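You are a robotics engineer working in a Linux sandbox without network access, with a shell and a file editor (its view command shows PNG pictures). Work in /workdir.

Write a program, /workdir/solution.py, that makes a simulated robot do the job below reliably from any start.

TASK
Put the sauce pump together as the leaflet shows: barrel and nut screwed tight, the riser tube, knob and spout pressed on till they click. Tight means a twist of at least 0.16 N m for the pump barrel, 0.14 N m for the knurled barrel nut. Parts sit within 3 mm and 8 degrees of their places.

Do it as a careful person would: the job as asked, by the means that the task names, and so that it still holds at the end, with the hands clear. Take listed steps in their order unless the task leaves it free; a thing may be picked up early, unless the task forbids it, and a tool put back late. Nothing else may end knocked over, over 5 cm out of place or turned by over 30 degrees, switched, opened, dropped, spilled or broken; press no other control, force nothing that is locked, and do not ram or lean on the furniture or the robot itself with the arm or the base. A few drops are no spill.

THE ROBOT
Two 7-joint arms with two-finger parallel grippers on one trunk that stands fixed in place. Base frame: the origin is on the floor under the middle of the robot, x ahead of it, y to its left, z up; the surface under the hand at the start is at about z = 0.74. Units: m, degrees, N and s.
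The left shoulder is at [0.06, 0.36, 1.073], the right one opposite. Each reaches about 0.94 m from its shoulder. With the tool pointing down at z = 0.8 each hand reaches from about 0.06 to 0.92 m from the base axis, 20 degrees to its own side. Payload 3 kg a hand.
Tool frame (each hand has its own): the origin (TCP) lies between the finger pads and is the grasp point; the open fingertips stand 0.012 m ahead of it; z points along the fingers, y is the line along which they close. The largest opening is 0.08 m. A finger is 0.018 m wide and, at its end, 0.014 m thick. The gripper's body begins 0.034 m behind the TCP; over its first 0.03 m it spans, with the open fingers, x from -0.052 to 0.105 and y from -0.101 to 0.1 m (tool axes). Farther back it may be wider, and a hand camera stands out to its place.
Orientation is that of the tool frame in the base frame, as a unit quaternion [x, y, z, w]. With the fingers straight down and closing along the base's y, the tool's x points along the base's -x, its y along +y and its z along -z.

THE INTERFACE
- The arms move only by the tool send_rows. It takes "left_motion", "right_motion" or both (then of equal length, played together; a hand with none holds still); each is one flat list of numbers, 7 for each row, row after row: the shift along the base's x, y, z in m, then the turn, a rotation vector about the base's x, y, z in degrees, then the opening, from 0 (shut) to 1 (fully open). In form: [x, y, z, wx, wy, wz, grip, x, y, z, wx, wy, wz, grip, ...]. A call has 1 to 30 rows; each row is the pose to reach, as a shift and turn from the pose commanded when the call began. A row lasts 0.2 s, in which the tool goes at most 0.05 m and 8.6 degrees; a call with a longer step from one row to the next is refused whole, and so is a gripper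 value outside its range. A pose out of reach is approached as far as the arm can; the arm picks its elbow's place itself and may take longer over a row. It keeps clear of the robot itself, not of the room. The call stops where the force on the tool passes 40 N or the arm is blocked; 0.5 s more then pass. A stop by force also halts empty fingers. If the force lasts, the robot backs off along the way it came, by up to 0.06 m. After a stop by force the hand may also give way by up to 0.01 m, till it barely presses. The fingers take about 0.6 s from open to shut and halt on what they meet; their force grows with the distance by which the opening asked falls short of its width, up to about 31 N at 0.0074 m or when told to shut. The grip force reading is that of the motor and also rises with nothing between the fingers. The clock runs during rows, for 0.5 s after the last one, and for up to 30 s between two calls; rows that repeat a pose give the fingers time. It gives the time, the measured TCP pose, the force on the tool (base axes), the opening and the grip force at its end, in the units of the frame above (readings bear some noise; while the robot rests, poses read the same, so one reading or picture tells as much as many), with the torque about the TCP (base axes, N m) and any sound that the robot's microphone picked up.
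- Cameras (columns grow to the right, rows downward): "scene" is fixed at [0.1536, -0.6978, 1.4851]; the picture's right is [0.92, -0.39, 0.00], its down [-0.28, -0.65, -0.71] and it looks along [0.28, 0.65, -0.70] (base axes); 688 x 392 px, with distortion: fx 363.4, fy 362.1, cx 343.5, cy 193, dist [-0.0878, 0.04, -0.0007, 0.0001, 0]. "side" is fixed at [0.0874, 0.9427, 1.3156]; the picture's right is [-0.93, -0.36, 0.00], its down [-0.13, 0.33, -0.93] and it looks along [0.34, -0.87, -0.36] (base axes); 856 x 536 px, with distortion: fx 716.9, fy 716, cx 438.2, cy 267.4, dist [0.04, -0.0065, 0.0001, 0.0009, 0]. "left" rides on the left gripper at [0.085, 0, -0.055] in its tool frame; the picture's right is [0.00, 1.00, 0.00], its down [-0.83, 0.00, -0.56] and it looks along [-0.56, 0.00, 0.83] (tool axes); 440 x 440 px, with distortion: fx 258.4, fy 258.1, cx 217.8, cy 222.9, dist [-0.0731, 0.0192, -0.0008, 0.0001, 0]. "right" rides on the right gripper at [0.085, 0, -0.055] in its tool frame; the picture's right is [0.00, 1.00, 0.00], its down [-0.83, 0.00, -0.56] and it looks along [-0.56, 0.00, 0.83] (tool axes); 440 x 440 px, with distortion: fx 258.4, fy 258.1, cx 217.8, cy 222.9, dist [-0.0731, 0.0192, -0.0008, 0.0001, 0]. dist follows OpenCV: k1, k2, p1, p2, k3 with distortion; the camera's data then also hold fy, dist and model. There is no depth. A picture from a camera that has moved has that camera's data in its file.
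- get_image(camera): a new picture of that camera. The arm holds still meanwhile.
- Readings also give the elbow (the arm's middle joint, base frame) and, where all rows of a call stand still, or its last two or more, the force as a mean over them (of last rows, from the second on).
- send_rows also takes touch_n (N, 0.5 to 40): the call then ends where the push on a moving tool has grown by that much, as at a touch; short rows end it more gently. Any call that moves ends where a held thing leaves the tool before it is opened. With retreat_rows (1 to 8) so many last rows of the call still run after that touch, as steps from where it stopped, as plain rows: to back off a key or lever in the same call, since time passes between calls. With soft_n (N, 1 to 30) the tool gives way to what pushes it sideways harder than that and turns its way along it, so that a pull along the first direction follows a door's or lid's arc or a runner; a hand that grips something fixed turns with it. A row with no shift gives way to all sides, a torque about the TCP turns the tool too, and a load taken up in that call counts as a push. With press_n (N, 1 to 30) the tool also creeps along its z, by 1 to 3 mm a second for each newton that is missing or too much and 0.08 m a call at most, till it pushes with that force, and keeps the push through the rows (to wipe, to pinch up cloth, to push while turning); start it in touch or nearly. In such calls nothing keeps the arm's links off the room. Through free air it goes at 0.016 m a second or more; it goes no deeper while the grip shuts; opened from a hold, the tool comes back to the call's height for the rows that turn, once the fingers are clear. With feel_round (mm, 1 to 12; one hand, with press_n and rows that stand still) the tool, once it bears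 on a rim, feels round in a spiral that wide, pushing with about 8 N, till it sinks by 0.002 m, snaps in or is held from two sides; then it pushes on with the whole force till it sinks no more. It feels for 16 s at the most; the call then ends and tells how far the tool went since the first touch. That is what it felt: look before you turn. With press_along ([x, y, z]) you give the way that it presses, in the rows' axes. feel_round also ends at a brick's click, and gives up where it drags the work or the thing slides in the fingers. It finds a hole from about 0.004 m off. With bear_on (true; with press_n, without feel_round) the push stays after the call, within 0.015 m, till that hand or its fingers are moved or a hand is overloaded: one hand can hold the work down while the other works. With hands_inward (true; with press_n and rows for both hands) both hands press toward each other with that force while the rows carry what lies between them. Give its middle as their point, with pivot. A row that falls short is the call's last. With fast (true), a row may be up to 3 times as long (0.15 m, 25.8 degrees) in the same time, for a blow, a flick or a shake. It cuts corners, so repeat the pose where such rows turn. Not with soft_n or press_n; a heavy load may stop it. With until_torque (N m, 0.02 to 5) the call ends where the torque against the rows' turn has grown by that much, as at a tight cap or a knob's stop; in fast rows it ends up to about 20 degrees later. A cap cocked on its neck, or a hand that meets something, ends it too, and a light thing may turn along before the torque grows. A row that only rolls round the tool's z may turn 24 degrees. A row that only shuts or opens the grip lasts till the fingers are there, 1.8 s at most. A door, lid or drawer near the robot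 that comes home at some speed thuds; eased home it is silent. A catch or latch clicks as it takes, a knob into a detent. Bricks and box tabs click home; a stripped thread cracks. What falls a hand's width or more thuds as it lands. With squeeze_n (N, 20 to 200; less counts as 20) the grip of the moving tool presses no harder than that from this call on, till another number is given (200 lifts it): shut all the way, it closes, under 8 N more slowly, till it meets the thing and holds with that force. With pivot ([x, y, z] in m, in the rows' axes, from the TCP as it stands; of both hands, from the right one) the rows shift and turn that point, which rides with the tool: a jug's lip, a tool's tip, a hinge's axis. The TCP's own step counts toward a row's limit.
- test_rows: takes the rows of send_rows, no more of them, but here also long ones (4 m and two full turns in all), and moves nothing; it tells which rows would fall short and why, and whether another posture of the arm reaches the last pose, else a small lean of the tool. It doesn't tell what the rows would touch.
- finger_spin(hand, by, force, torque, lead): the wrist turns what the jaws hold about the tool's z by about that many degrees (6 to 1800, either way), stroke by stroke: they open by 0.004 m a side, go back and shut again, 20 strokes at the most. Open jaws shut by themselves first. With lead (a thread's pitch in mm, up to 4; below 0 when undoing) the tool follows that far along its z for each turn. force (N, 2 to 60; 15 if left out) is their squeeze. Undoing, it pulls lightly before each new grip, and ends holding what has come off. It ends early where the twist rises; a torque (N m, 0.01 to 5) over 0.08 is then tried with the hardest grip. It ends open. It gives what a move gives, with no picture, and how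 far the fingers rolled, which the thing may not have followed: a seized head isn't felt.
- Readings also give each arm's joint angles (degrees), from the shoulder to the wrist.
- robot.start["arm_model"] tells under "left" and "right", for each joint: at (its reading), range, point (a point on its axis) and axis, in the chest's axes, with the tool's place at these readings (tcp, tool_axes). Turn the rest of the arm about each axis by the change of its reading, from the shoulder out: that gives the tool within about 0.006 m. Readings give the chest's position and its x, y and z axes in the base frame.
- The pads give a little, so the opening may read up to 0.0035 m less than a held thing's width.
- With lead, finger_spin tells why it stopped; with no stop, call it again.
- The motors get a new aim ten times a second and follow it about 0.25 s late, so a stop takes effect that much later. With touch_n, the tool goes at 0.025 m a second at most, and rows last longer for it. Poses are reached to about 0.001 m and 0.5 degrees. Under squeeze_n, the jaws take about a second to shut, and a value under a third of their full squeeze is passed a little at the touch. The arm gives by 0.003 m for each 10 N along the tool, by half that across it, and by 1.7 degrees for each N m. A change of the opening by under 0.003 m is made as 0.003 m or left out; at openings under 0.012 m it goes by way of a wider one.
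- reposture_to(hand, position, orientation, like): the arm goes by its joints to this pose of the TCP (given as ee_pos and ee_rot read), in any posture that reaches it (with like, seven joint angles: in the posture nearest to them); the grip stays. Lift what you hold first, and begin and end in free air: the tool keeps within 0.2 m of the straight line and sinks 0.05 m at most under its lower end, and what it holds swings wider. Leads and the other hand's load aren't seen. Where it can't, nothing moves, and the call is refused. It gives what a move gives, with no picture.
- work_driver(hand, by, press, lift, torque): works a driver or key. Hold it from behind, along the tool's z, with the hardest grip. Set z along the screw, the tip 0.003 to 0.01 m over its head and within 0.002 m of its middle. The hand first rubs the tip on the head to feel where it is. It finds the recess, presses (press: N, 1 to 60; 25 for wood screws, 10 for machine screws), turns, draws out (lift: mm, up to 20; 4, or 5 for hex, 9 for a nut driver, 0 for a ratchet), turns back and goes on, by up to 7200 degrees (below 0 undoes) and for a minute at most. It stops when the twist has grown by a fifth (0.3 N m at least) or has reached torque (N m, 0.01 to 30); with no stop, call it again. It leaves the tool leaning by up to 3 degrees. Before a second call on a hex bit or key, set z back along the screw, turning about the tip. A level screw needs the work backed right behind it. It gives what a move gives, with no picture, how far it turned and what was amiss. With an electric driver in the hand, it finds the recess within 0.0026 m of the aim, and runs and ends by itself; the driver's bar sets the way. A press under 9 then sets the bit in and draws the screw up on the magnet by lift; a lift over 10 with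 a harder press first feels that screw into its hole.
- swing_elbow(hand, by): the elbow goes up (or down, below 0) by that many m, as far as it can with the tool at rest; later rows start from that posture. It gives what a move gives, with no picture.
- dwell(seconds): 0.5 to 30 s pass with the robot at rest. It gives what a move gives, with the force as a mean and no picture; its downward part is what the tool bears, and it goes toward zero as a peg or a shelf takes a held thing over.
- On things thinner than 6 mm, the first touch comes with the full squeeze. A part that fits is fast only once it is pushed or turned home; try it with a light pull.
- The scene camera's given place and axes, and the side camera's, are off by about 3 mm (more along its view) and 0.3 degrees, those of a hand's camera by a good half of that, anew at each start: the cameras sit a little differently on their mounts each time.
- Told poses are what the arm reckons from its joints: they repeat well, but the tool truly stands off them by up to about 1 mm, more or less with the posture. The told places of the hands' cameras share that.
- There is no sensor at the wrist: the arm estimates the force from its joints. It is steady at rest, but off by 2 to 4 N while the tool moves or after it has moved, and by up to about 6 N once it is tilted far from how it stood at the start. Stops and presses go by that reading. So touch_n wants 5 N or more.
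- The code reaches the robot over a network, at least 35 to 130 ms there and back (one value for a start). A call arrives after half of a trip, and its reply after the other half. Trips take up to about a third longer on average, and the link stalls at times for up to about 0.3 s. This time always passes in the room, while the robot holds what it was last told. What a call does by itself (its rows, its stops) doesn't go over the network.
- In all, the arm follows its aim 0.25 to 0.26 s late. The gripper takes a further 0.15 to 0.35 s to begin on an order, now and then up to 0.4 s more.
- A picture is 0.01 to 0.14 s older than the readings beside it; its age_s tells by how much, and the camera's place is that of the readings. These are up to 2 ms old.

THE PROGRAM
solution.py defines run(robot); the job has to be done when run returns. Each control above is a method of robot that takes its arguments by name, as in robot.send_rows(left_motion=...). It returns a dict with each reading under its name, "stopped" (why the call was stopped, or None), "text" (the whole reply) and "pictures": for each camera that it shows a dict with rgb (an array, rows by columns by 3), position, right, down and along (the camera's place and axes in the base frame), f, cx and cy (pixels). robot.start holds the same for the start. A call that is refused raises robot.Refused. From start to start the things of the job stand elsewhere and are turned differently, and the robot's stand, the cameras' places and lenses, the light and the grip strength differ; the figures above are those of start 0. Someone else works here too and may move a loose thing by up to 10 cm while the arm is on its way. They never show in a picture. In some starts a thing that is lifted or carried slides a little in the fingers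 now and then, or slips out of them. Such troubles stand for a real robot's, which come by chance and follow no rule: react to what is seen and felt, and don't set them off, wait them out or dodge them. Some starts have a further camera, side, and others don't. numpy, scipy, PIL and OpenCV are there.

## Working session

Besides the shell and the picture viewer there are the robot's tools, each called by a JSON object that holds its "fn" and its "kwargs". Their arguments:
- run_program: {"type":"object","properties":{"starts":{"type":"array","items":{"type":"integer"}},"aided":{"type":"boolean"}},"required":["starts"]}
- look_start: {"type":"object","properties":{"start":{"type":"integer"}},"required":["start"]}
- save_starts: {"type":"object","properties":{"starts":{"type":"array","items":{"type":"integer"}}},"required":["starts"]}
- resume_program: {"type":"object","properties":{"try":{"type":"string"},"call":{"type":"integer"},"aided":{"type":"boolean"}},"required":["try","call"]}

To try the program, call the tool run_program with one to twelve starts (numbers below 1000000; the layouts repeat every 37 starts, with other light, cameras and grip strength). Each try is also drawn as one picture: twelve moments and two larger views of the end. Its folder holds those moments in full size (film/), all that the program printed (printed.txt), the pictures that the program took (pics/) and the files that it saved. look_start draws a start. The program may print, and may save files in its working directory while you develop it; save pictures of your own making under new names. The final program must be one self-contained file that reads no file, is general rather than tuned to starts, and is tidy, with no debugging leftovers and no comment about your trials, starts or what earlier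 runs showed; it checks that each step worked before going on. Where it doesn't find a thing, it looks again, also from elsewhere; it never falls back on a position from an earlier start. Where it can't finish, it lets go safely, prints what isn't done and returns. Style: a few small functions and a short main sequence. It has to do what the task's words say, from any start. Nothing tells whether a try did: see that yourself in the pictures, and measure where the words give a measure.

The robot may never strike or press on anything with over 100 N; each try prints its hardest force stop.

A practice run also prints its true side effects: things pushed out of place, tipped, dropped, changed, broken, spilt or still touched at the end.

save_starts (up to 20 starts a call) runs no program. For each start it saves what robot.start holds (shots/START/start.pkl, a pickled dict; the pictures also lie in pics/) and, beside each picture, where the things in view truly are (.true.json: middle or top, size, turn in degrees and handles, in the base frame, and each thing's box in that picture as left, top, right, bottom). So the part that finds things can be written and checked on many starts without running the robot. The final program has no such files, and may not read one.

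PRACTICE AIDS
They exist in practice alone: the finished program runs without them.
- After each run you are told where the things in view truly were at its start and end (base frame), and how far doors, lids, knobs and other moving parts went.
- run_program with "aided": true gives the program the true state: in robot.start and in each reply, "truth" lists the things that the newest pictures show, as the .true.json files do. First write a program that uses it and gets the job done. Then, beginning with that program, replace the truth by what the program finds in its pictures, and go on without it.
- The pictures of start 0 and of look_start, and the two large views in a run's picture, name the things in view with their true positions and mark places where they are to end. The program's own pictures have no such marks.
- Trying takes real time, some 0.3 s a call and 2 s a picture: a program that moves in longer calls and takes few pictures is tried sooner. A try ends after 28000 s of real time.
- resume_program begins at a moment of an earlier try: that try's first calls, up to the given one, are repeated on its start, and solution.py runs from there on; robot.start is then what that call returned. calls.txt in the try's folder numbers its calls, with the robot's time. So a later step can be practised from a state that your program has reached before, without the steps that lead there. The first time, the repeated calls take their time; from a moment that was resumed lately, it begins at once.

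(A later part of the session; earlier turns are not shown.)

```bash
cd /workdir && cat src/40_scene.py src/45_arms.py src/50_hands.py
```

```text
# ---------------------------------------------------------------- the scene

class Scene:
    """What is known to be where. Mounted parts are kept in the block's frame and count as a part of it.
    A trace is the point where a part was lost; decoys are points where something else was taken for it.
    Wound tells how many degrees a part has been screwed on."""

    def __init__(self):
        self.poses, self.mounted, self.traces = {}, {}, {}
        self.decoys, self.wound = collections.defaultdict(list), collections.Counter()

    def solids(self, name):
        extra = self.mounted if name == "block" else {}
        return SHAPES[name] + [solid.moved(pose) for part, pose in extra.items() if part not in SUNK for solid in SHAPES[part]]

    def bodies(self, but=None):
        return [(self.solids(name), pose) for name, pose in self.poses.items() if name != but]

    def fixtures(self):
        return [(SHAPES[name], pose) for name, pose in self.poses.items() if name in FIXTURES]

    def parts(self, but=None):
        return [(self.solids(name), pose) for name, pose in self.poses.items() if name != but and name not in FIXTURES]

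    def screens(self, but=None):
        """What may hide a part: the other parts and the boards' pegs."""
        return self.parts(but) + [(solids[1:], pose) for solids, pose in self.fixtures()]

    def last_known(self, name):
        """The point on the table over which a thing was last known to be, or None."""
        point = self.poses[name][:3, 3] if name in self.poses else self.traces.get(name)
        return None if point is None else np.r_[point[:2], TABLE_Z]

    def place(self, name):
        return self.poses["block"] @ shift(0, PLACES[name].y * MM, PLACES[name].z * MM)

    def level(self):
        """A height that is clear of all parts."""
        return max([TABLE_Z + 0.15] + [top_of(*body) for body in self.parts()]) + 0.025

    def find(self, name, pictures, centre, span):
        """The likeliest pose of a part within the span round the centre, and the share of its edges that show."""
        solids, slack = self.solids(name), slack_of(name)
        masks = self.parts(name) + [(SHAPES["print"], pose) for key, pose in self.poses.items() if key == "leaflet"]
        clues = [Clues(picture, masks, self.fixtures(), COLOURS.get(name)) for picture in pictures]
        if len(clues) < 2:
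            return None, 0
        seeds = resting_poses(solids, ROLLS[name], clues, centre, span, 90000 if span > 0.1 else 20000)
        known = np.reshape(self.poses.get(name, []), (-1, 4, 4))
        if len(known):
            seeds = np.concatenate([seeds, varied(known, middle_of(solids), 1.5 * slack, 3000)])
        for decoy in self.decoys[name]:
            seeds = seeds[np.linalg.norm((seeds[:, :3] @ np.r_[middle_of(solids), 1] - decoy)[:, :2], axis=1) > 0.04 * (span > 0.1)]
        pose, share = self.likeliest(name, [*known, *breed(solids, seeds, clues, slack, self.fixtures())], clues)
        if name == "spout" and share:
            for rolls in (range(0, 360, 30), range(-20, 21, 10)):
                pose, share = self.likeliest(name, spun(pose, SPOUT_PIPE, rolls), clues)
        if name in LONG and share:
            pose, share = self.likeliest(name, [shift(x * MM, y * MM) @ pose for x, y in itertools.product((0, 5, -5), repeat=2)], clues)
        return pose, share

    def likeliest(self, name, guesses, clues):
        """Fits each guess, and gives the one that agrees best with the pictures and with resting on something."""
        solids, found = self.solids(name), [self.refine(name, guess, [clue.picture for clue in clues]) for guess in guesses]
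        if not found:
            return None, 0
        poses, shares = map(np.array, zip(*found))
        scores = shares + rating(clues, sketch_of(solids), poses, 1.5)
        return found[np.argmax(scores - unrest(skin_of(solids, 3 * MM), poses, self.fixtures(), 4))]

    def refine(self, name, guess, pictures, reaches=FINE):
        """Fits a part; one that stands nearly upright is taken to stand quite so."""
        solids, slack, screens = self.solids(name), slack_of(name) * (1, 1, 0.3, 0.5, 0.5, 1), self.screens(name)
        pose, share = fit(solids, guess, pictures, slack, screens, reaches)
        if name in ALIKE_AT_BOTH_ENDS and pose[2, 2] < 0:
            pose = pose @ about(middle_of(solids), DOWN)
        if 0.1 < angle(pose[:3, 2], UP) < 7:
            upright = about(carry(pose, middle_of(solids)), swing(pose[:3, 2], UP)) @ pose
            upright, upright_share = fit(solids, upright, pictures, slack * (1, 1, 1, 0.002, 0.002, 1), screens)
            if upright_share > 0.9 * share:
                return upright, upright_share
        return pose, share


def slack_of(name):
    """Steps in place and turn that move a thing's edges about equally far."""
    degrees = np.degrees(6 * MM / np.linalg.norm(np.ptp(corners_of(SHAPES[name]), axis=0)))
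    on_table = name in ("block", "leaflet")
    return leeway(3, 0.3 if on_table else 3, 0.01 if on_table or name in BALLS else degrees, degrees)


def find_leaflet(pictures, boards):
    """The leaflet stands behind the boards."""
    middle = np.mean([pose[:3, 3] for _, pose in boards], 0)
    places = middle + (0.25, 0, 0) + RANDOM.uniform(-0.25, 0.25, (100000, 3)) * (1, 1, 0)
    seeds = poses_at(places, np.outer(RANDOM.uniform(-0.5, 0.5, len(places)), UP))
    guesses = breed(SHAPES["leaflet"], seeds, [Clues(picture, boards, []) for picture in pictures], slack_of("leaflet"))
    return best_fit(SHAPES["leaflet"], guesses, pictures, slack_of("leaflet"))


# ---------------------------------------------------------------- the arms

class Arm:
    """The kinematics of one arm. Methods take rows of joint angles in degrees."""
    SEEDS = np.array([(0, 10, swivel, 120, wrist, 50, roll) for swivel in (0, 30, -30) for wrist in (0, 90, -90) for roll in (-150, -45, 60)], float)

    def __init__(self, start, side):
        model, chest = start["arm_model"][side], pose_from(start["chest position"], start["chest axes"])
        self.points, self.axes = carry(chest, model["point"]), unit(model["axis"] @ chest[:3, :3].T)
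        self.at, self.limits = np.array(model["at"]), np.transpose(model["range"])
        self.tool = chest @ pose_from(model["tcp"], model["tool_axes"])

    def links(self, joints):
        """How each link has moved since the start."""
        turns = (np.radians(joints - self.at)[..., None] * self.axes).reshape(-1, 3)
        moves = poses_at(np.tile(self.points, (len(joints), 1)), turns).reshape(-1, 7, 4, 4) @ [shift(*-point) for point in self.points]
        return np.stack(list(itertools.accumulate(moves.swapaxes(0, 1), np.matmul)), 1)

    def tools(self, joints):
        return self.links(joints)[:, -1] @ self.tool

    def sweep(self, *rows):
        """The tool's poses, a short step apart, while the joints move evenly from each row to the next."""
        poses = self.tools(np.vstack([np.linspace(start[0], end[0], 300) for start, end in zip(rows, rows[1:])]))
        steps = np.cumsum([max(apart(a, b) / 0.03, turn_between(a, b) / 6) for a, b in zip(poses, poses[1:])]).astype(int)
        return list(poses[1:][np.diff(steps, append=-1) != 0])

    def solve(self, goal, joints, free=(1, 1, 1, 1, 1, 1, 1)):
        """Moves the free joints as little as needed to bring the tool to the goal; gives the rows and a cost for each."""
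        for _ in range(40):
            links = self.links(joints)
            tools, axes = links[:, -1] @ self.tool, np.einsum("njab,jb->nja", links[..., :3, :3], self.axes)
            points = np.einsum("njab,jb->nja", links[..., :3, :3], self.points) + links[..., :3, 3]
            error = np.c_[goal[:3, 3] - tools[:, :3, 3], 0.2 * Rotation.from_matrix(goal[:3, :3] @ tools[:, :3, :3].swapaxes(1, 2)).as_rotvec()]
            missed = np.linalg.norm(error, axis=1) > 1 * MM
            if not missed.any():
                break
            slopes = np.dstack([np.cross(axes, tools[:, None, :3, 3] - points), 0.2 * axes]) * np.c_[list(free)]
            step = slopes @ np.linalg.solve(slopes.swapaxes(1, 2) @ slopes + 1e-4 * np.eye(6), error[..., None])
            joints = np.clip(joints + np.clip(np.degrees(step[..., 0]), -25, 25), *self.limits)
        room = np.minimum(joints - self.limits[0], self.limits[1] - joints)
        elbow = points[:, 3] - self.points[0]
        awkward = missed | (room.min(1) < 4) | (abs(joints[:, 4]) > 125) | (elbow[:, 1] * np.sign(self.points[0, 1]) > 0.11) | (elbow[:, 2] < 0)
        return joints, np.where(awkward, np.inf, np.exp(-room / 15).sum(1) + abs(joints[:, 2]) / 30 + abs(joints[:, 4]) / 200)

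    def trace(self, joints, poses):
        """Follows the poses from each row; gives the last rows and the highest costs on the way."""
        worst = np.zeros(len(joints))
        for pose in poses:
            joints, costs = self.solve(pose, joints)
            worst = np.maximum(worst, costs)
        return joints, worst

    def posture(self, goal, *further):
        """The easiest row at the goal from which the further poses can be followed, and its cost: endless if there is none."""
        joints, costs = self.solve(goal, self.SEEDS, free=(1, 1, 0, 1, 1, 1, 1))
        if costs.min() < np.inf:
            costs[costs < np.inf] += self.trace(joints[costs < np.inf], further)[1]
        return joints[[costs.argmin()]], costs.min()

    def lifted(self, pose, joints, height):
        """The pose raised toward that height as far as the arm goes with ease, and the row there."""
        for higher in lines(pose, shift(z=max(0, height - pose[2, 3])) @ pose, step=0.02):
            moved, costs = self.solve(higher, joints)
            if costs[0] == np.inf and (self.solve(pose, joints)[1][0] < np.inf or abs(moved - joints).max() > 10):
                break
            pose, joints = higher, moved
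        return pose, joints


# ---------------------------------------------------------------- the hands

PALM_SKIN = skin_of(PALM, 7 * MM)


def tool_at(x, y, z, yaw=0.0):
    return shift(x, y, z) @ turn(z=yaw) @ DOWN


@functools.lru_cache(None)
def finger_skin(millimetres):
    return skin_of(fingers(millimetres * MM), 3 * MM)


@functools.lru_cache(None)
def part_skin(name):
    return skin_of(SHAPES[name], 6 * MM)


def crowding(pose, opening, bodies):
    """A cost for the gripper's nearness to the bodies; endless if it might touch them."""
    tips = gaps(carry(pose, finger_skin(round(opening / MM))), bodies)
    if tips.min() < 1 * MM:
        return np.inf
    palm = gaps(carry(pose, PALM_SKIN), bodies).min()
    return np.exp(-tips / (4 * MM)).sum() / 10 + 6 * np.exp(-palm / (5 * MM)) if palm > 2.5 * MM else np.inf


class Link:
    """The robot, with its latest readings and the number of clicks heard."""

    def __init__(self, robot):
        self.robot, self.readings, self.clicks = robot, dict(robot.start), 0

    def call(self, control, **arguments):
        try:
            reply = getattr(self.robot, control)(**arguments)
        except self.robot.Refused as refusal:
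            raise Trouble(f"the robot refused {control}: {refusal}") from refusal
        self.readings.update(reply)
        self.clicks += any(sound in str(reply.get("heard")) for sound in ("snap", "click"))
        return reply


class Hand:
    """One arm with its gripper and camera. While it holds a part, hold is that part's pose in the tool frame."""

    def __init__(self, link, scene, side):
        self.link, self.scene, self.side, self.arm = link, scene, side, Arm(link.readings, side)
        self.sign, self.shoulder = 1 if side == "left" else -1, self.arm.points[0]
        self.aim, self.opening, self.lens, self.failures = self.pose, OPEN, CAMERA[:3, 3], []
        self.other = self.part = self.grasp = self.hold = None

    def read(self, key):
        return self.link.readings[f"{self.side}_{key}"]

    @property
    def pose(self):
        return poses_at([self.read("ee_pos")], [Rotation.from_quat(self.read("ee_rot")).as_rotvec()])[0]

    @property
    def joints(self):
        return np.array([self.read("joint angles")])

    def bodies(self):
        """The gripper and what it holds."""
        held = [(SHAPES[self.part], self.pose @ self.hold)] if self.part else []
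        return [(PALM + fingers(self.read("gripper_width")), self.pose), *held]

    def skin(self):
        """Points on the gripper and what it holds, in the tool frame."""
        held = [carry(self.hold, part_skin(self.part))] if self.part else []
        return np.vstack([PALM_SKIN, finger_skin(round(max(self.opening, self.read("gripper_width")) / MM)), *held])

    def easy_yaw(self, point):
        """The tool's yaw at that point with the wrist in the middle of its range."""
        way = point - self.shoulder
        return np.degrees(np.arctan2(way[1], way[0])) - 45 * self.sign

    def strain(self, pose):
        """A rough cost for how awkward a pose is for the arm, and for being like one in which something went wrong."""
        wrist = carry(pose, -0.2 * UP)
        roll = wrapped(heading(swing(pose[:3, 2], -UP) @ pose @ DOWN) - self.easy_yaw(wrist))
        cost = (roll / 130) ** 4 + angle(pose[:3, 2], -UP) / 30 + np.exp((abs(np.linalg.norm(wrist - self.shoulder) - 0.52) - 0.2) / 0.04)
        return cost + 2 * sum(apart(pose, failure) < 0.1 and turn_between(pose, failure) < 20 for failure in self.failures)

    def motion(self, poses):
        """The rows for these poses, with turns that count on beyond half a turn."""
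        rows, turned = [], np.zeros(3)
        for pose in poses:
            short = rotation_vector(pose @ inverse(self.aim))
            turned = min((short, short - 360 * unit(short)), key=lambda vector: np.linalg.norm(vector - turned))
            rows += [*(pose - self.aim)[:3, 3], *turned, self.opening / OPEN]
        return {f"{self.side}_motion": [float(value) for value in rows]}

    def check_grip(self, stopped):
        if "left the tool" in str(stopped):
            self.link.call("dwell", seconds=1)
        if self.part and not self.grips():
            part, self.part = self.part, None
            self.scene.traces[part] = self.pose[:3, 3]
            raise Trouble(f"the {part} left the {self.side} hand")

    def follow(self, poses, **options):
        """Goes through the poses; tells why it stopped early, if it did."""
        stopped = None
        while poses and not stopped:
            turned = np.cumsum([turn_between(a, b) for a, b in zip([self.aim, *poses], poses[:30])])
            now, poses = poses[:sum(turned < 175)], poses[sum(turned < 175):]
            reply = self.link.call("send_rows", **self.motion(now), **options)
            stopped = reply["stopped"] or ("out of reach" if "out of reach" in reply["text"] else None)
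            self.aim = self.pose if stopped or "press_n" in options else now[-1]
        self.check_grip(stopped)
        return stopped

    def pass_through(self, poses):
        stopped = self.follow(poses)
        if stopped:
            raise Trouble(f"the {self.side} hand did not get through: {stopped}")

    def move(self, *corners, step=0.045):
        """Goes through free air in straight lines."""
        self.pass_through(lines(self.aim, *corners, step=step))

    def reposture(self, goal, joints):
        """Goes through free air by the joints. Where the robot declines, as it does to tip a held part far, rows trace the same way first."""
        place = {"position": goal[:3, 3].tolist(), "orientation": Rotation.from_matrix(goal[:3, :3]).as_quat().tolist()}
        for _ in range(2):
            try:
                stopped = self.link.call("reposture_to", hand=self.side, like=joints[0].tolist(), **place)["stopped"]
            except Trouble:
                self.pass_through(self.arm.sweep(self.joints, joints))
                continue
            self.aim = self.pose if stopped else goal
            self.check_grip(stopped)
            if stopped:
                raise Trouble(f"the {self.side} arm did not get through: {stopped}")
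            break

    def effort(self, goal, *further):
        return self.arm.posture(goal, *further)[1]

    def clears(self, poses):
        """Whether the gripper and its load keep off everything on that way, and more so far from its ends."""
        room, steps = least_gaps(self.skin()[::3], poses, self.scene.bodies() + self.other.bodies()), np.arange(len(poses))
        return (room > np.minimum(9 + 5 * np.minimum(steps, steps[::-1]), 20) * MM).all()

    def arrives(self, goal, *further):
        """Goes up, across over all things and down to the goal, if the arm can go on from there through the further poses.
        It crosses in a straight line where that leaves the elbow well placed, and swings up from the shoulder where the tool
        can't rise far enough. Balls, which bounce, are carried low and slowly."""
        (posture, effort), ball = self.arm.posture(goal, *further), self.part in BALLS
        lowest = (TABLE_Z + 0.04 if ball else self.scene.level()) - min((self.skin() @ pose[2, :3]).min() for pose in (self.aim, goal))
        for rise, swung in [(rise, 0) for rise in np.arange(0, 0.2, 0.02)] + [(0, 8), (0, 16), (0, 28)] if effort < np.inf else ():
            (first, start), (last, end) = self.arm.lifted(self.aim, self.joints, lowest + rise), self.arm.lifted(goal, posture, lowest + rise)
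            reached, costs = self.arm.trace(start, lines(first, last))
            straight = not swung and costs[0] < np.inf and abs(reached - end).max() < 20
            between = [row - (0, swung, 0, 0, 0, 0, 0) for row in (start, end) if swung]
            if self.clears(lines(first, last, step=0.03)[:-2] if straight else self.arm.sweep(start, *between, end)[:-1]):
                if not straight:
                    self.move(first)
                    for row in between:
                        self.reposture(self.arm.tools(row)[0], row)
                    self.reposture(last, end)
                self.move(*[first] * bool(straight), last, goal, step=0.012 if ball else 0.045)
                return True
        return False

    def travel(self, goal, *further):
        if not self.arrives(goal, *further):
            raise Trouble(f"the {self.side} hand has no way to {goal[:3, 3].round(2)}")

    def settle(self, goal):
        """Goes to a pose close by and makes up for what the arm falls short of it."""
        for _ in range(2):
            self.aim = self.pose
            if apart(self.aim, goal) > 0.3 * MM or turn_between(self.aim, goal) > 0.3:
                self.move(goal)

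    def creep(self, goal):
        """Goes slowly in a straight line to the goal or a touch; gives the way that is left."""
        way = unit(goal[:3, 3] - self.aim[:3, 3])
        while True:
            before = self.pose
            stopped = self.follow(lines(self.aim, goal, step=2.5 * MM), touch_n=6)
            left = (goal - self.pose)[:3, 3] @ way
            if stopped == "out of reach":
                raise Trouble(f"the {self.side} hand is at the end of its reach")
            if stopped:
                self.aim = shift(*-left * way) @ goal
            if not stopped or apart(before, self.pose) < 1 * MM or left < 0.5 * MM:
                return left

    def jaws(self, opening):
        self.opening = opening
        self.follow([self.aim])

    def grips(self):
        return abs(self.read("gripper_width") - self.opening) > 1.5 * MM

    def release(self, opening):
        self.part = None
        self.jaws(opening)

    def park(self):
        """Takes the hand out of the way."""
        home = tool_at(0.36, 0.4 * self.sign, 1.1, yaw=-45 * self.sign)
        if apart(self.aim, home) > 0.01:
            self.travel(home)

    def look(self):
        data = self.link.call("get_image", camera=self.side)["pictures"][self.side]
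        camera = pose_from(carry(self.pose, self.lens), [data["right"], data["down"], data["along"]])
        return Picture(data, camera, [(fingers(self.read("gripper_width"), 1.5), self.pose)])

    def views(self, point, rolls, height, aside=0.0):
        """Pictures from about that height over the point, with the fingers pointing down and moved aside toward the camera:
        one for each roll that the arm can take."""
        self.opening, inward = self.opening if self.part else OPEN, unit((self.shoulder - point) * (1, 1, 0))
        offsets = [nearer * inward + higher * UP for nearer in (0, 0.04, -0.04, 0.08, -0.08, 0.15) for higher in np.arange(0, 0.2, 0.015)]
        for roll in rolls:
            for place in point + height * UP + sorted(offsets, key=lambda offset: np.linalg.norm(offset * (2, 2, 1))):
                pose = tool_at(*place, yaw=self.easy_yaw(place) + roll * self.sign) @ shift(x=aside)
                if gaps(carry(pose, self.skin()), self.scene.bodies()).min() > 20 * MM and self.arrives(pose):
                    yield self.look()
                    break

    def calibrate(self, pictures):
        """Finds where the lens really sits from where the pictures show the open fingers, and corrects the pictures."""
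        last, tool = pictures[-1], self.pose
        data = {"rgb": np.mean([picture.image for picture in pictures], 0), "f": last.focal, "cx": last.centre[0], "cy": last.centre[1]}
        blend = Picture(data, inverse(tool) @ last.pose)
        guesses = [shift(*np.array(offset) * MM) for offset in itertools.product(range(-6, 7), range(-5, 6), range(-4, 5, 2))]
        guesses.sort(key=lambda guess: -blend.match(carry_edges(guess, PAD_EDGES[0].edges), 1.5)[2].sum())
        offset = best_fit(PAD_EDGES, guesses[:4], [blend], leeway(2, 2, 0.01, 0.01))[0][:3, 3]
        self.lens = self.lens - offset
        for picture in pictures:
            picture.pose = picture.pose @ shift(*-offset @ CAMERA[:3, :3])
```

```bash
cd /workdir && cat src/30_vision.py src/35_search.py
```

```text
# ---------------------------------------------------------------- seeing

FINE = (2, 2, 1.5, 1, 1, 0.7)
COARSE = (8, 6, 4, 3, 2, 1.5, 1, 1, 0.7)


def edge_points(image):
    """Sub-pixel places, normals and strengths of a colour picture's edges."""
    smooth = cv2.GaussianBlur(np.sqrt(image + 20) * 22, (0, 0), 0.8)
    gx, gy = (cv2.Scharr(smooth, cv2.CV_32F, dx, 1 - dx) / 32 for dx in (1, 0))
    a, b = (gx * gx - gy * gy).mean(2), 2 * (gx * gy).mean(2)
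    strength, direction = np.sqrt(np.hypot(a, b)), np.arctan2(b, a) / 2
    nx, ny = np.cos(direction), np.sin(direction)
    v, u = np.indices(strength.shape, np.float32)
    ahead, behind = (cv2.remap(strength, u + s * nx, v + s * ny, cv2.INTER_CUBIC) for s in (1, -1))
    floor = max(1.2, 3 * np.percentile(strength, 35))
    peak = (strength > floor) & (strength >= ahead) & (strength > behind)
    offset = (ahead - behind)[peak] / (2 * (2 * strength - ahead - behind)[peak])
    normals = np.c_[nx[peak], ny[peak]]
    return np.c_[u[peak], v[peak]] + offset[:, None] * normals, normals, np.minimum(strength[peak] / (2 * floor), 1)


def doubled(normals):
    """Directions with twice the angle, so that opposite ones are alike."""
    return np.stack([normals[..., 0] ** 2 - normals[..., 1] ** 2, 2 * normals[..., 0] * normals[..., 1]], -1)


class Picture:
    """An undistorted picture with its edges and the camera's pose; blockers are bodies in its way."""
    TWIST = 3.0

    def __init__(self, data, pose, blockers=()):
        self.pose, self.blockers = pose, list(blockers)
        self.focal, self.centre = data["f"], np.array([data["cx"], data["cy"]])
        lens = np.array([[data["f"], 0, data["cx"]], [0, data.get("fy", data["f"]), data["cy"]], [0, 0, 1]])
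        ideal = np.array([[data["f"], 0, data["cx"]], [0, data["f"], data["cy"]], [0, 0, 1]])
        self.size = np.array(data["rgb"].shape[1::-1])
        maps = cv2.initUndistortRectifyMap(lens, np.array(data.get("dist", np.zeros(5)), float), None, ideal, tuple(self.size), cv2.CV_32FC1)
        self.image = cv2.remap(data["rgb"].astype(np.float32), *maps, cv2.INTER_CUBIC, borderMode=cv2.BORDER_REPLICATE).clip(0, 255)
        self.points, self.normals, self.strengths = edge_points(self.image)
        self.tree = cKDTree(np.c_[self.points, self.TWIST * doubled(self.normals)])

    def project(self, points):
        local = carry(inverse(self.pose), points)
        return self.focal * local[..., :2] / np.maximum(local[..., 2:], 1e-3) + self.centre

    def shows(self, pixels, margin=3):
        return ((pixels > margin) & (pixels < self.size - 1 - margin)).all(-1)

    def sample(self, layer, points):
        """What a layer over the picture holds where the points are seen, and which of them are in the picture."""
        pixels = self.project(points)
        u, v = np.clip(pixels.round(), 0, self.size - 1).astype(int).T
        return layer[v, u], self.shows(pixels)

    def draw(self, edges):
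        """Pixels and picture normals of edges."""
        pixels = self.project(edges[:, :3])
        along = unit(self.project(edges[:, :3] + 1e-4 * edges[:, 3:6]) - pixels)
        return pixels, along[:, ::-1] * (1, -1)

    def edges_of(self, solids, pose, others=()):
        """The edges of a body that this picture should show."""
        eye = self.pose[:3, 3]
        edges = outline_of(solids, pose, eye)
        edges = edges[self.shows(self.project(edges[:, :3]))]
        return edges[~hidden(edges[:, :3], eye, [(solids, pose), *self.blockers, *others])]

    def cover(self, bodies):
        """The pixels that bodies take up."""
        mask = np.zeros(self.size[::-1], np.uint8)
        for solids, pose in bodies:
            for solid in solids:
                points = carry(pose, solid.skin(10 * MM))
                pixels = self.project(points[carry(inverse(self.pose), points)[:, 2] > 0.02])
                if len(pixels) > 2:
                    cv2.fillConvexPoly(mask, cv2.convexHull(pixels.round().astype(np.int32)), 1)
        return mask

    def colour(self, name):
        """The pixels of that colour, with the bright, pale parts of the picture taken as white."""
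        image = cv2.GaussianBlur(self.image, (0, 0), 1) + 4
        pale = image[image[..., 2] < 1.15 * image[..., 0]]
        r, g, b = cv2.split(image / np.median(pale[pale.sum(1) >= np.percentile(pale.sum(1), 65)], 0))
        return {"blue": (b > 1.18 * g) & (b > 1.3 * r), "red": (r > 1.2 * g) & (b > 0.85 * g), "yellow": (b < 0.78 * g) & (r > 0.9 * g) & (g > 0.45),
                "green": (r < 0.85 * g) & (b < g), "black": (b < 1.3 * r) & (r < 1.15 * g) & (r + g + b < 1.6)}[name]

    def match(self, edges, reach):
        """For each model edge: its normal, how far along it the nearest like edge lies, and a weight."""
        pixels, normals = self.draw(edges)
        _, nearest = self.tree.query(np.c_[pixels, self.TWIST * doubled(normals)])
        offset = self.points[nearest] - pixels
        across = (offset * normals).sum(1)
        aside = np.maximum(np.sqrt(np.maximum((offset ** 2).sum(1) - across ** 2, 0)) - 1, 0)
        skew = 1 - (self.normals[nearest] * normals).sum(1) ** 2
        weight = self.strengths[nearest] * np.exp(-(across ** 2 + aside ** 2) / (2 * reach ** 2) - skew / 0.1)
        return normals, across, weight

    def points_along(self, edges):
        """The indices of the picture's edge points that run along these edges."""
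        pixels, normals = self.draw(edges)
        reach = 1.5 + 3 * MM * self.focal / np.linalg.norm(edges[:, :3] - self.pose[:3, 3], axis=1)
        near = self.tree.query_ball_point(np.c_[pixels, self.TWIST * doubled(normals)], reach)
        return [index for normal, indices in zip(normals, near) for index in indices if abs(self.normals[index] @ normal) > 0.97]

    def slopes(self, points, normals):
        """Pixels along the normal for each metre that a point moves."""
        local = carry(inverse(self.pose), points)
        depth = local[:, 2:]
        return self.focal / depth * np.c_[normals, -(normals * local[:, :2]).sum(1, keepdims=True) / depth] @ self.pose[:3, :3].T


def nudge(step):
    return shift(*step[:3]) @ turn(*np.degrees(step[3:]))


def leeway(sideways, up, tilt, spin):
    """How far a pose may be off, from millimetres and degrees."""
    return np.r_[np.array([sideways, sideways, up]) * MM, np.radians([tilt, tilt, spin])]


def fit(solids, guess, pictures, slack, others=(), reaches=FINE, pivot=None):
    """Moves a model till its edges lie on those of the pictures; gives the pose and the share of edges that do.
    The slack is that of the model's middle, or else of the pivot, a frame in the model, along the pivot's axes."""
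    pivot = shift(*carry(guess, middle_of(solids))) if pivot is None else guess @ pivot
    axes = np.kron(np.eye(2), pivot[:3, :3])
    prior, pose, total = axes @ np.diag(slack ** -2) @ axes.T, guess, np.zeros(6)
    for index, reach in enumerate(reaches):
        if index % 3 == 0:
            own = [carry_edges(inverse(pose), picture.edges_of(solids, pose, others)) for picture in pictures]
        stiffness, pull, middle = prior, -prior @ total, pivot[:3, 3] + total[:3]
        for picture, edges in zip(pictures, own):
            edges = carry_edges(pose, edges)
            normals, across, weight = picture.match(edges, reach)
            slope = picture.slopes(edges[:, :3], normals)
            rows = np.c_[slope, np.cross(edges[:, :3] - middle, slope)]
            stiffness, pull = stiffness + 0.3 * (rows.T * weight) @ rows, pull + 0.3 * (rows.T * weight) @ across
        step = np.linalg.solve(stiffness, pull)
        pose, total = about(middle, nudge(step)) @ pose, total + step
    return pose, agreement(solids, pose, pictures, others)


def best_fit(solids, guesses, *arguments, favour=1.0, **options):
    """The best of the fits from several guesses; the share of the first one counts so many times."""
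    fits = [fit(solids, guess, *arguments, **options) for guess in guesses]
    return max(fits, key=lambda found: found[1] * (favour if found is fits[0] else 1), default=(None, 0))


def agreement(solids, pose, pictures, others=()):
    weights = [picture.match(picture.edges_of(solids, pose, others), 0.8)[2] for picture in pictures]
    return sum(map(sum, weights)) / (sum(map(len, weights)) + 10)


# ---------------------------------------------------------------- searching

def in_batches(function, poses):
    return np.concatenate([function(batch) for batch in np.array_split(poses, len(poses) // 1000 + 1)])


class Clues:
    """The edges of a picture that no known body accounts for, as a map of their distance for each direction."""
    DIRECTIONS, UNSEEN, STEPS_PER_PIXEL = 12, 0.08, 16

    def __init__(self, picture, parts, fixtures, colour=None):
        self.picture, self.fixtures, self.chances = picture, fixtures, {}
        self.unseen = grow(picture.cover(picture.blockers + parts), 2)
        self.unseen[[0, -1]] = self.unseen[:, [0, -1]] = True
        wanted = ~self.unseen & (grow(picture.colour(colour), 3) if colour else grow(~picture.colour("blue"), 2))
        u, v = np.clip(picture.points.round(), 0, picture.size - 1).astype(int).T
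        keep = wanted[v, u] & (picture.strengths > 0.6)
        for solids, pose in fixtures * (not colour):
            keep[picture.points_along(picture.edges_of(solids[:1], pose))] = False
        direction = np.arctan2(picture.normals[:, 1], picture.normals[:, 0]) / np.pi * self.DIRECTIONS
        gaps_by_direction = []
        for index in range(self.DIRECTIONS):
            alike = keep & (abs((direction - index + self.DIRECTIONS / 2) % self.DIRECTIONS - self.DIRECTIONS / 2) < 1.1)
            blank = np.ones(wanted.shape, np.uint8)
            blank[v[alike], u[alike]] = 0
            gaps_by_direction.append(cv2.distanceTransform(blank, cv2.DIST_L2, 3).clip(0, 1000))
        self.nearest = np.where(self.unseen, -1, np.min(gaps_by_direction, 0))
        self.gaps = np.array([np.where(self.unseen, 255, gap * self.STEPS_PER_PIXEL).clip(0, 255).astype(np.uint8) for gap in gaps_by_direction])

    def vote(self, places, radius):
        """For each place: whether an edge shows within the radius of it, and whether it is in view at all."""
        eye = self.picture.pose[:3, 3]
        gap, shown = self.picture.sample(self.nearest, places)
        shown &= (gap >= 0) & ~hidden(places, eye, [(solids[:1], pose) for solids, pose in self.fixtures])
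        return shown & (gap < 4 + radius * self.picture.focal / np.linalg.norm(places - eye, axis=1)), shown

    def rate(self, edges, poses, reach):
        """For each pose, how much nearer its edges lie to like ones of the picture than chance would have it."""
        nearness = np.exp(-(np.arange(256) / self.STEPS_PER_PIXEL / reach) ** 2 / 2)
        if reach not in self.chances:
            self.chances[reach] = np.where(self.unseen, -self.UNSEEN, 0.8 * cv2.blur(sum(nearness[gap] for gap in self.gaps) / self.DIRECTIONS, (9, 9)))
        picture, edges = self.picture, edges.astype(np.float32)
        local = (inverse(picture.pose) @ poses).astype(np.float32)
        x, y, z = (local[:, i, :3] @ edges[:, :3].T + local[:, i, 3:] for i in range(3))
        tx, ty, tz = (local[:, i, :3] @ edges[:, 3:6].T for i in range(3))
        z = np.maximum(z, np.float32(0.01))
        normal = np.arctan2(x * tz - tx * z, ty * z - y * tz)
        scale = np.float32(picture.focal) / z
        u, v = (np.clip(scale * (a + edges[:, 6] * b) + np.float32(c + 0.5), 0, int(n - 1)).astype(np.int32)
                for a, b, c, n in zip((x, y), (np.cos(normal), np.sin(normal)), picture.centre, picture.size))
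        direction = (normal * np.float32(self.DIRECTIONS / np.pi) + np.float32(self.DIRECTIONS + 0.5)).astype(np.int32) % self.DIRECTIONS
        return (nearness[self.gaps[direction, v, u]] - self.chances[reach][v, u]).mean(1)


def rating(clues, edges, poses, reach):
    return in_batches(lambda batch: sum(clue.rate(edges, batch, reach) for clue in clues), poses) / len(clues)


def grow(mask, pixels):
    return cv2.dilate(mask.astype(np.uint8), cv2.getStructuringElement(cv2.MORPH_ELLIPSE, (2 * pixels + 1,) * 2)) > 0


def grid_round(centre, span, step):
    steps = np.arange(-span, span, step)
    return np.stack(np.meshgrid(centre[0] + steps, centre[1] + steps, TABLE_Z), -1).reshape(-1, 3)


def poses_at(places, turns):
    """Poses from places and rotation vectors in radians."""
    poses = np.tile(np.eye(4), (len(places), 1, 1))
    poses[:, :3, :3], poses[:, :3, 3] = Rotation.from_rotvec(turns).as_matrix(), places
    return poses


def resting_poses(solids, rolls, clues, centre, span, count):
    """Random poses in which a thing may rest round the centre, at places where the pictures show something."""
    corners, middle, grid = corners_of(solids), middle_of(solids), grid_round(centre, span, min(4 * MM, span / 20))
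    poses, places_by_height, count = [np.zeros((0, 4, 4))], {}, count // len(rolls) // len(LEVELS)
    for roll, level in itertools.product(rolls, LEVELS):
        resting = turn(x=roll) @ shift(*-middle)
        height = level * MM - carry(resting, corners)[:, 2].min()
        key = round(height / (6 * MM))
        if key not in places_by_height:
            votes, views = sum(np.array(clue.vote(grid + UP * height, np.ptp(corners, axis=0).min() / 2), int) for clue in clues)
            places_by_height[key] = grid[(votes >= 2) & (votes > 0.7 * views)]
        if len(places_by_height[key]):
            places = RANDOM.choice(places_by_height[key], count) + UP * height
            poses.append(poses_at(places, np.outer(RANDOM.uniform(0, 2 * np.pi, count), UP)) @ resting)
    return np.concatenate(poses)


def best_of(poses, scores, middle, count):
    """The best poses, with only a few of them alike."""
    order = np.argsort(-scores)[:50 * count]
    cells = np.c_[(poses[order, :2, :3] @ middle + poses[order, :2, 3]) / (20 * MM), 0.7 * poses[order, :3, 2]].round().astype(int)
    taken, chosen = collections.Counter(), []
    for index, cell in zip(order, map(tuple, cells)):
        taken[cell] += 1
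        if taken[cell] <= max(1, count // 25):
            chosen.append(index)
    return poses[chosen[:count]]


def unrest(skin, poses, supports, allowance):
    """For each pose, a cost for floating above its supports or sinking into them by more than so many millimetres."""
    return 0.03 * np.maximum(abs(in_batches(lambda batch: least_gaps(skin, batch, supports), poses)) / MM - allowance, 0)


def some_of(rows, count):
    return rows[np.linspace(0, len(rows) - 1, count).astype(int)]


def varied(poses, middle, slack, count):
    """So many random variations of each pose."""
    poses = np.repeat(poses @ shift(*middle), count, 0)
    steps = RANDOM.normal(0, slack, (len(poses), 6))
    poses[:, :3, :3] = Rotation.from_rotvec(steps[:, 3:]).as_matrix() @ poses[:, :3, :3]
    poses[:, :3, 3] += steps[:, :3]
    return poses @ shift(*-middle)


def sketch_of(solids):
    """The edges of a thing as seen from anywhere: flanks, which always show, count double."""
    edges = np.vstack([carry_edges(solid.frame, solid.edges) for solid in solids])
    return np.repeat(edges, 1 + (edges[:, 6] != 0), 0)


def breed(solids, poses, clues, slack, supports=()):
    """The likeliest few poses of a thing: the given ones are rated, and the better ones varied again and again."""
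    middle, edges = middle_of(solids), sketch_of(solids)
    skin = sparse(skin_of(solids, 3 * MM), 100)
    for reach, points, keep, spread in ((4, 24, 2000, 1), (3, 40, 800, 0.8), (3, 60, 400, 0.7), (2, 90, 200, 0.5), (1.5, 120, 100, 0.3), (1.5, 150, 6, 0)):
        scores = rating(clues, some_of(edges, points), poses, reach)
        if supports and len(poses):
            better = np.argsort(-scores)[:max(4 * keep, 1000)]
            poses, scores = poses[better], scores[better] - unrest(skin, poses[better], supports, reach)
        poses = best_of(poses, scores, middle, keep)
        if spread and len(poses):
            poses = np.concatenate([poses, varied(poses, middle, spread * slack, 9)])
    return poses


def blue_slabs(pictures):
    """Poses of the blue boards, from left to right."""
    grid = grid_round((0.6, 0), 0.7, 4 * MM) + UP * SLAB[1][2] * MM
    votes = sum(np.logical_and(*picture.sample(picture.colour("blue") & ~grow(picture.cover(picture.blockers), 2), grid)) * 1 for picture in pictures)
    side = round(np.sqrt(len(grid)))
    count, labels, stats, _ = cv2.connectedComponentsWithStats(cv2.morphologyEx((votes > 0).astype(np.uint8).reshape(side, side), cv2.MORPH_OPEN, np.ones((3, 3))))
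    slabs = []
    for label in 1 + np.argsort(-stats[1:, cv2.CC_STAT_AREA])[:2]:
        (x, y), (length, width), spin = cv2.minAreaRect(grid[labels.ravel() == label, :2].astype(np.float32))
        if min(length, width) > 0.15:
            slabs.append(shift(x, y, TABLE_Z) @ turn(z=(spin + (90 if length > width else 180)) % 180 - 90))
    return sorted(slabs, key=lambda pose: -pose[1, 3])
```

```bash
cd /workdir && cat dev/debug.py dev/why.py dev/sub.py; cat dev/plan.py
```

```text
# ======== development only
import pickle, time, traceback, os
TN={'block':'valve block','large ball':'large valve ball','small ball':'small valve ball','seal':'barrel seal','barrel':'pump barrel','riser':'riser tube','lid':'pump lid','spring':'return spring','plunger':'plunger','nut':'knurled barrel nut','knob':'plunger knob','spout':'sauce spout','yellow collar':'portion collar','green collar':'portion collar'}
class D: repo=0; n=0; truth=[]; events=[]; log=None; cell=None; clock=0; t0=time.time(); depth=0
def say(*a):
    D.log.write(f'[{D.n} {D.clock:.0f}s {time.time()-D.t0:.0f}r] '+' '.join(str(np.round(x,2)) if isinstance(x,(float,np.ndarray,np.floating)) else str(x) for x in a)+'\n'); D.log.flush()
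def vs(n,P):
    if P is None: return 'none'
    c=carry(P,middle_of(SHAPES[n])); l=[t for t in D.truth if t['name']==TN[n]]
    if not l: return f'at {c.round(3)}'
    t=min(l,key=lambda t:np.linalg.norm(c-t['centre']))
    return f"err {((c-t['centre'])*1000).round(1)} tilt {angle(P[:3,2],UP):.1f}/{t['tilt']}"+(f" yaw {wrapped(heading(P)-t['yaw']-90):.1f}" if n in('block','lid') else '')
def event(kind,name,pics,**k):
    s=D.cell.scene
    D.events.append(dict(kind=kind,name=name,n=D.n,pics=[(*p.tag,p.pose.copy()) for p in pics],poses=dict(s.poses),mounted=dict(s.mounted),truth=D.truth,**k))
_call=Link.call
def call(self,control,**a):
    D.n+=1
    try: r=_call(self,control,**a)
    except Trouble:
        D.n-=1; say('   REFUSED',control,{k:np.round(v,3).tolist() for k,v in a.items() if k in('like','position','orientation')},[self.readings[s+'_joint angles'] for s in HANDS]); raise
    D.clock=self.readings['clock']
    if r.get('truth'):
        names={t['name'] for t in r['truth']}; D.truth=[t for t in D.truth if t['name'] not in names]+r['truth']
    if control=='test_rows':
        if 'every row' not in r['text']: say('   test:',r['text'][:130].replace('\n',' | '))
    elif control!='get_image':
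        extra=[l[:170] for l in r['text'].split('\n') if (not l.startswith(('left','right','chest','clock','stops so far','hardest press')) or 'out of reach' in l) and 'changed by as much' not in l]
        if control=='reposture_to':
            d=np.abs(np.subtract(r[a['hand']+'_joint angles'],a['like'])).max(); D.repo+=1
            if d>8: say('   reposture off',a['hand'],np.round(a['like']),r[a['hand']+'_joint angles'])
        for sd in HANDS:
            if abs(r[sd+'_elbow'][1])>0.48 or abs(r[sd+'_joint angles'][2])>60: say('   POSTURE',sd,r[sd+'_joint angles'],r[sd+'_elbow'])
        if extra: say('   reply:',extra)
    return r
Link.call=call
def wrap(owner,fname,after,before=None):
    f=getattr(owner,fname) if owner else globals()[fname]
    def g(*a,**k):
        b=before(*a,**k) if before else None
        r=f(*a,**k); after(r,b,*a,**k); return r
    setattr(owner,fname,g) if owner else globals().__setitem__(fname,g)
def _look(r,b,h): r.tag=(D.n,h.side,h.read('gripper_width'),h.pose)
wrap(Hand,'look',_look)
def _find(r,b,s,n,pics,c,span): say(' find',n,span,'share',float(r[1]),vs(n,r[0])); event('find',n,pics,centre=c,span=span,result=r)
wrap(Scene,'find',_find)
_fit=fit
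def fit(solids,guess,pictures,*a,**k):
    r=_fit(solids,guess,pictures,*a,**k); who=traceback.extract_stack(limit=2)[0].name
    if who in('hand_over',):
        n=next((n for n in TN if SHAPES[n] is solids),'block')
        say('  fit',who,n,'share',float(r[1]),'moved',(r[0]-guess)[:3,3]*1000,vs(n,r[0])); event(who,n,pictures,guess=guess,result=r,pivot=k.get('pivot'))
    return r
def _hold(r,b,h,p):
    if h.part in(*BALLS,'seal'): return
    P=h.pose@h.hold; say('  hold',h.part,'share',float(agreement(SHAPES[h.part],P,[p])),'moved(tool)',(carry(h.hold,h.grasp.frame[:3,3])-carry(b,h.grasp.frame[:3,3]))*1000,'turned',float(angle(b[:3,2],h.hold[:3,2])),vs(h.part,P)); event('measure_hold',h.part,[p],guess=h.pose@b,result=(P,0),pivot=h.pose@b@h.grasp.frame)
wrap(None,'measure_hold',_hold,lambda h,p:h.hold)
_best=best_fit
def best_fit(solids,guesses,pictures,*a,**k):
    r=_best(solids,guesses,pictures,*a,**k); who=traceback.extract_stack(limit=2)[0].name
    if who=='height_in_place':
        n=next(n for n in TN if SHAPES[n] is solids); say('  sits',n,'share',float(r[1]),'off',(r[0]-guesses[0])[:3,3]*1000,vs(n,r[0])); event(who,n,pictures,result=r,guess=guesses[0])
    if who=='measure_block':
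        say('  fit',who,'share',float(r[1]),'moved',(r[0]-guesses[0])[:3,3]*1000,'turned',float(turn_between(r[0],guesses[0])),vs('block',r[0])); event(who,'block',pictures,guess=guesses[0],result=r)
    if who=='find_leaflet': say('  leaflet',float(r[1]))
    return r
_refine=Scene.refine
def refine(s,n,guess,pics,*a):
    r=_refine(s,n,guess,pics,*a); who=traceback.extract_stack(limit=2)[0].name
    if who not in('find','likeliest','<listcomp>'): say('  refine',who,n,len(pics),'share',float(r[1]),vs(n,r[0])); event('refine',n,pics,guess=guess,result=r)
    return r
Scene.refine=refine
def att(h,T): return f'{h.side} {T[:3,3].round(3)} lean {rotation_vector(swing(-UP,T[:3,2]))[:2].round()} yaw {heading(swing(T[:3,2],-UP)@T@DOWN):.0f}'
wrap(None,'choose_pick',lambda r,b,c,n:say(' pick',n,att(r[0],r[1]),'final' if r[2].final else 'PASS','cost',float(r[2].cost),'crowd',float(crowding(r[1],r[2].ready,c.scene.bodies(n)))))
wrap(None,'choose_stroke',lambda r,b,c,n,o:say(' stroke',n,att(r[0],r[1][0]),len(r[1]),'camz',float(r[1][0][2,0]),r[0].arm.posture(*strokes_ahead(r[1]))[0].round()))
wrap(None,'lower',lambda r,b,h,n,g:say('  lowered',r,att(h,g),[round(q) for q in h.read('joint angles')]))
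wrap(None,'meet',lambda r,b,c,g:say(' meeting',att(g,g.pose),att(g.other,g.pose@g.hold@r.pose),r.cost))
wrap(Hand,'creep',lambda r,b,h,g:say('  creep left',float(r*1000),'z',float(h.pose[2,3]*1000),'calls',D.n-b,'F',h.read('contact_force')),lambda *a:D.n)
wrap(Hand,'jaws',lambda r,b,h,o:say('  jaws',float(o*1000),'->',round(h.read('gripper_width')*1000,1),'Mz',b,h.read('wrist_torque')[2]),lambda h,o:h.read('wrist_torque')[2])
wrap(None,'turn_once',lambda r,b,h,s,d,o,a:say('  TW asked',float(d),'turned',float(r[0]),'twist',float(r[1])))
wrap(None,'press',lambda r,b,h,c:say('  press',r,'z',float(h.pose[2,3]*1000)))
wrap(Hand,'calibrate',lambda r,b,h,p:say(' lens',(h.lens-CAMERA[:3,3])*1000))
def _pre_install(c,n):
    say('==',n); pickle.dump(dict(poses=c.scene.poses,mounted=c.scene.mounted,hands=[(h.lens,h.opening) for h in c.hands]),open(f'state_{D.n}.pkl','wb'))
def _post_install(r,b,c,n): say(' done',n,vs(n,c.scene.place(n)))
wrap(None,'install',_post_install,_pre_install)
_print=print
def print(*a): _print(*a); say('!!',*a)
_Cell=Cell
def Cell(robot):
    D.cell=_Cell(robot); return D.cell
RESUME=None; ONLY=None
_survey=survey
def survey(cell):
    if not RESUME: return _survey(cell)
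    st=pickle.load(open(f'/workdir/runs/{RESUME[0]}/state_{RESUME[1]}.pkl','rb')); D.n=RESUME[1]
    cell.scene.poses,cell.scene.mounted=st['poses'],st['mounted']
    for h,v in zip(cell.hands,st['hands']): h.lens,h.opening=v
_install=install
def install(c,n):
    if n not in c.scene.mounted and (not ONLY or n in ONLY): _install(c,n)
_run=run
def run(robot):
    D.log=open('log.txt','w'); D.n=0; D.events=[]; D.truth=robot.start.get('truth') or []; D.t0=time.time()
    try: _run(robot)
    finally:
        say('end; repostures',D.repo); pickle.dump(D.events,open('events.pkl','wb'))
exec(open('/workdir/dev/ev.py').read())
Hand.check_grip=lambda h,s:None
def state(run,n):
    f=sorted(glob.glob(f'/workdir/runs/{run}/state_*.pkl'),key=lambda f:int(f.split('_')[-1][:-4]))[0]
    c=cell_of(pickle.load(open(f,'rb'))); s=c.scene
    for e in events(run):
        if e['kind']=='find' and e['span']<0.1 and e['result'][1]>0.36 and e['name'] not in ('barrel',) and apart(e['result'][0],s.poses.get(e['name'],np.eye(4)))<0.02: s.poses[e['name']]=e['result'][0]
    for m in PLACES:
        if m==n: break
        s.mounted[m]=inverse(s.poses['block'])@s.place(m); s.poses.pop(m,None)
    return c
def why(run,n):
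    c=state(run,n); s=c.scene; P=s.poses[n]; print('==',run,n,P[:3,3].round(3),'axis',P[:3,2].round(2),'x',P[:3,0].round(2))
    try: h,T,g=choose_pick(c,n); print('  ok',att(h,T),g.cost,g.width); return
    except Trouble: pass
    rows=[]
    for g in grasps_of(n,P):
        T=P@g.pose
        if angle(T[:3,2],-UP)<50:
            tips={k:gaps(carry(T,finger_skin(round(g.ready/MM))),[(s.solids(k),p)]).min()/MM-1 for k,p in s.poses.items() if k!=n}
            palm={k:gaps(carry(T,PALM_SKIN),[(s.solids(k),p)]).min()/MM-2.5 for k,p in s.poses.items() if k!=n}
            a,b=min(tips,key=tips.get),min(palm,key=palm.get); rows.append((min(tips[a],palm[b]),a,tips[a],b,palm[b],g,T))
    rows.sort(key=lambda r:-r[0]); print('  free:',sum(r[0]>0 for r in rows),'of',len(rows))
    seen=[]
    for m,a,ta,b,pb,g,T in rows[:60]:
        if any(turn_between(T,t)<10 for t in seen): continue
        seen.append(T); q=[h.arm.solve(T,h.arm.SEEDS[4:5],free=(1,1,0,1,1,1,1))[0] for h in c.hands]
        print(f'   tips {a} {ta:.1f} palm {b} {pb:.1f} cost {g.cost:.1f} w {g.width*1000:.0f}',att(c.hands[0],T)[2:],'effort',[round(h.effort(standing_off(T),T,shift(z=.1)@T),1) for h in c.hands],[(x[0].round().astype(int).tolist(),round(1000*apart(h.arm.tools(x)[0],T))) for h,x in zip(c.hands,q)])
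if __name__=='__main__':
    for a in sys.argv[1:]: why(*a.split(':'))
def sub(f,*pairs):
    p='/workdir/src/'+f if '/' not in f else '/workdir/'+f; s=open(p).read()
    for a,b in pairs:
        if isinstance(a,tuple):
            i=s.index(a[0]); j=s.index(a[1],i) if a[1] else len(s); s=s[:i]+b+s[j:]
        else:
            assert s.count(a)==1,(f,a,s.count(a)); s=s.replace(a,b)
    open(p,'w').write(s)
exec(open('/workdir/dev/ev.py').read())
import time
VERB=sys.argv[1]=='m'
Hand.check_grip=lambda h,s:None
def dry(run,verbose):
    f=sorted(glob.glob(f'/workdir/runs/{run}/state_*.pkl'),key=lambda f:int(f.split('_')[-1][:-4]))[0]
    c=cell_of(pickle.load(open(f,'rb'))); s=c.scene; R=c.link.robot; out=[]
    for e in events(run):
        if e['kind']=='find' and e['span']<0.1 and e['result'][1]>0.36 and e['name'] not in ('barrel',) and apart(e['result'][0],s.poses.get(e['name'],np.eye(4)))<0.02: s.poses[e['name']]=e['result'][0]
    for n in PLACES:
        t=time.time(); R.log=[]; msg=''
        try:
            if n not in s.poses: raise Trouble('not found')
            h,tool,g=choose_pick(c,n); h.opening=g.ready; c.use(h).travel(standing_off(tool),tool); h.move(tool)
            h.part,h.grasp,h.hold,h.opening=n,g,inverse(g.pose),g.shut; del s.poses[n]; h.move(shift(z=0.05)@h.aim); msg+='' if VERB and n in SCREWED else f'{att(h,tool)} c{g.cost:.1f} w{g.width*1000:.0f}'
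            if not g.final:
                k=h.other; g=meet(c,h); T=h.aim@h.hold@g.pose; k.opening=g.ready; k.travel(standing_off(T,0.1),T); k.move(T); msg+=f' meet {att(h,h.aim)} {att(k,T)}'
                k.part,k.grasp,k.hold=n,g,inverse(g.pose); h.part=None; h.move(standing_off(h.aim,0.08)); h=c.use(k)
            for _,tool,spin in settings(h,n,h.grasp,h.hold):
                if h.arrives(hovering(s,n,tool,h.hold),tool): break
            else: raise Trouble('cannot set')
            h.move(tool); h.part=None; s.poses[n]=s.place(n); h.move(shift(z=0.03)@h.aim)
            if n in SCREWED:
                h,st=choose_stroke(c,n,(HANDLES[n][0].width+13)*MM); c.use(h).travel(*strokes_ahead(st)); h.move(st[0]); msg+=f' stroke {att(h,st[0])} {len(st)} {h.joints.round()}'
                for _ in range(3): h.follow(st[1:-2]); h.follow(st[-3::-1])
                msg+=f' {h.joints.round()}'; h.move(standing_off(h.aim))
        except Trouble as tr: msg+=f' !!!! {tr}'
        for h in c.hands: h.part=None
        s.mounted[n]=inverse(s.poses['block'])@s.place(n); s.poses.pop(n,None)
        awk=[l for l in R.log if l[0]=='awkward']
        if verbose or '!!!!' in msg or awk or n in ('barrel','nut') and VERB: out.append(f'  {n} {msg} repo {len(R.log)-len(awk)} {time.time()-t:.1f}s {[(a[1][0],a[2].astype(int).tolist(),a[3]) for a in awk[:1]]}')
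    return f'{run} t={R.t:.0f}\n'+'\n'.join(out)
if __name__=='__main__':
    import multiprocessing as mp
    v=sys.argv[1]=='v'; runs=sys.argv[2:]
    with mp.Pool(2) as P:
        for o in P.starmap(dry,[(r,v) for r in runs]): print(o)
```

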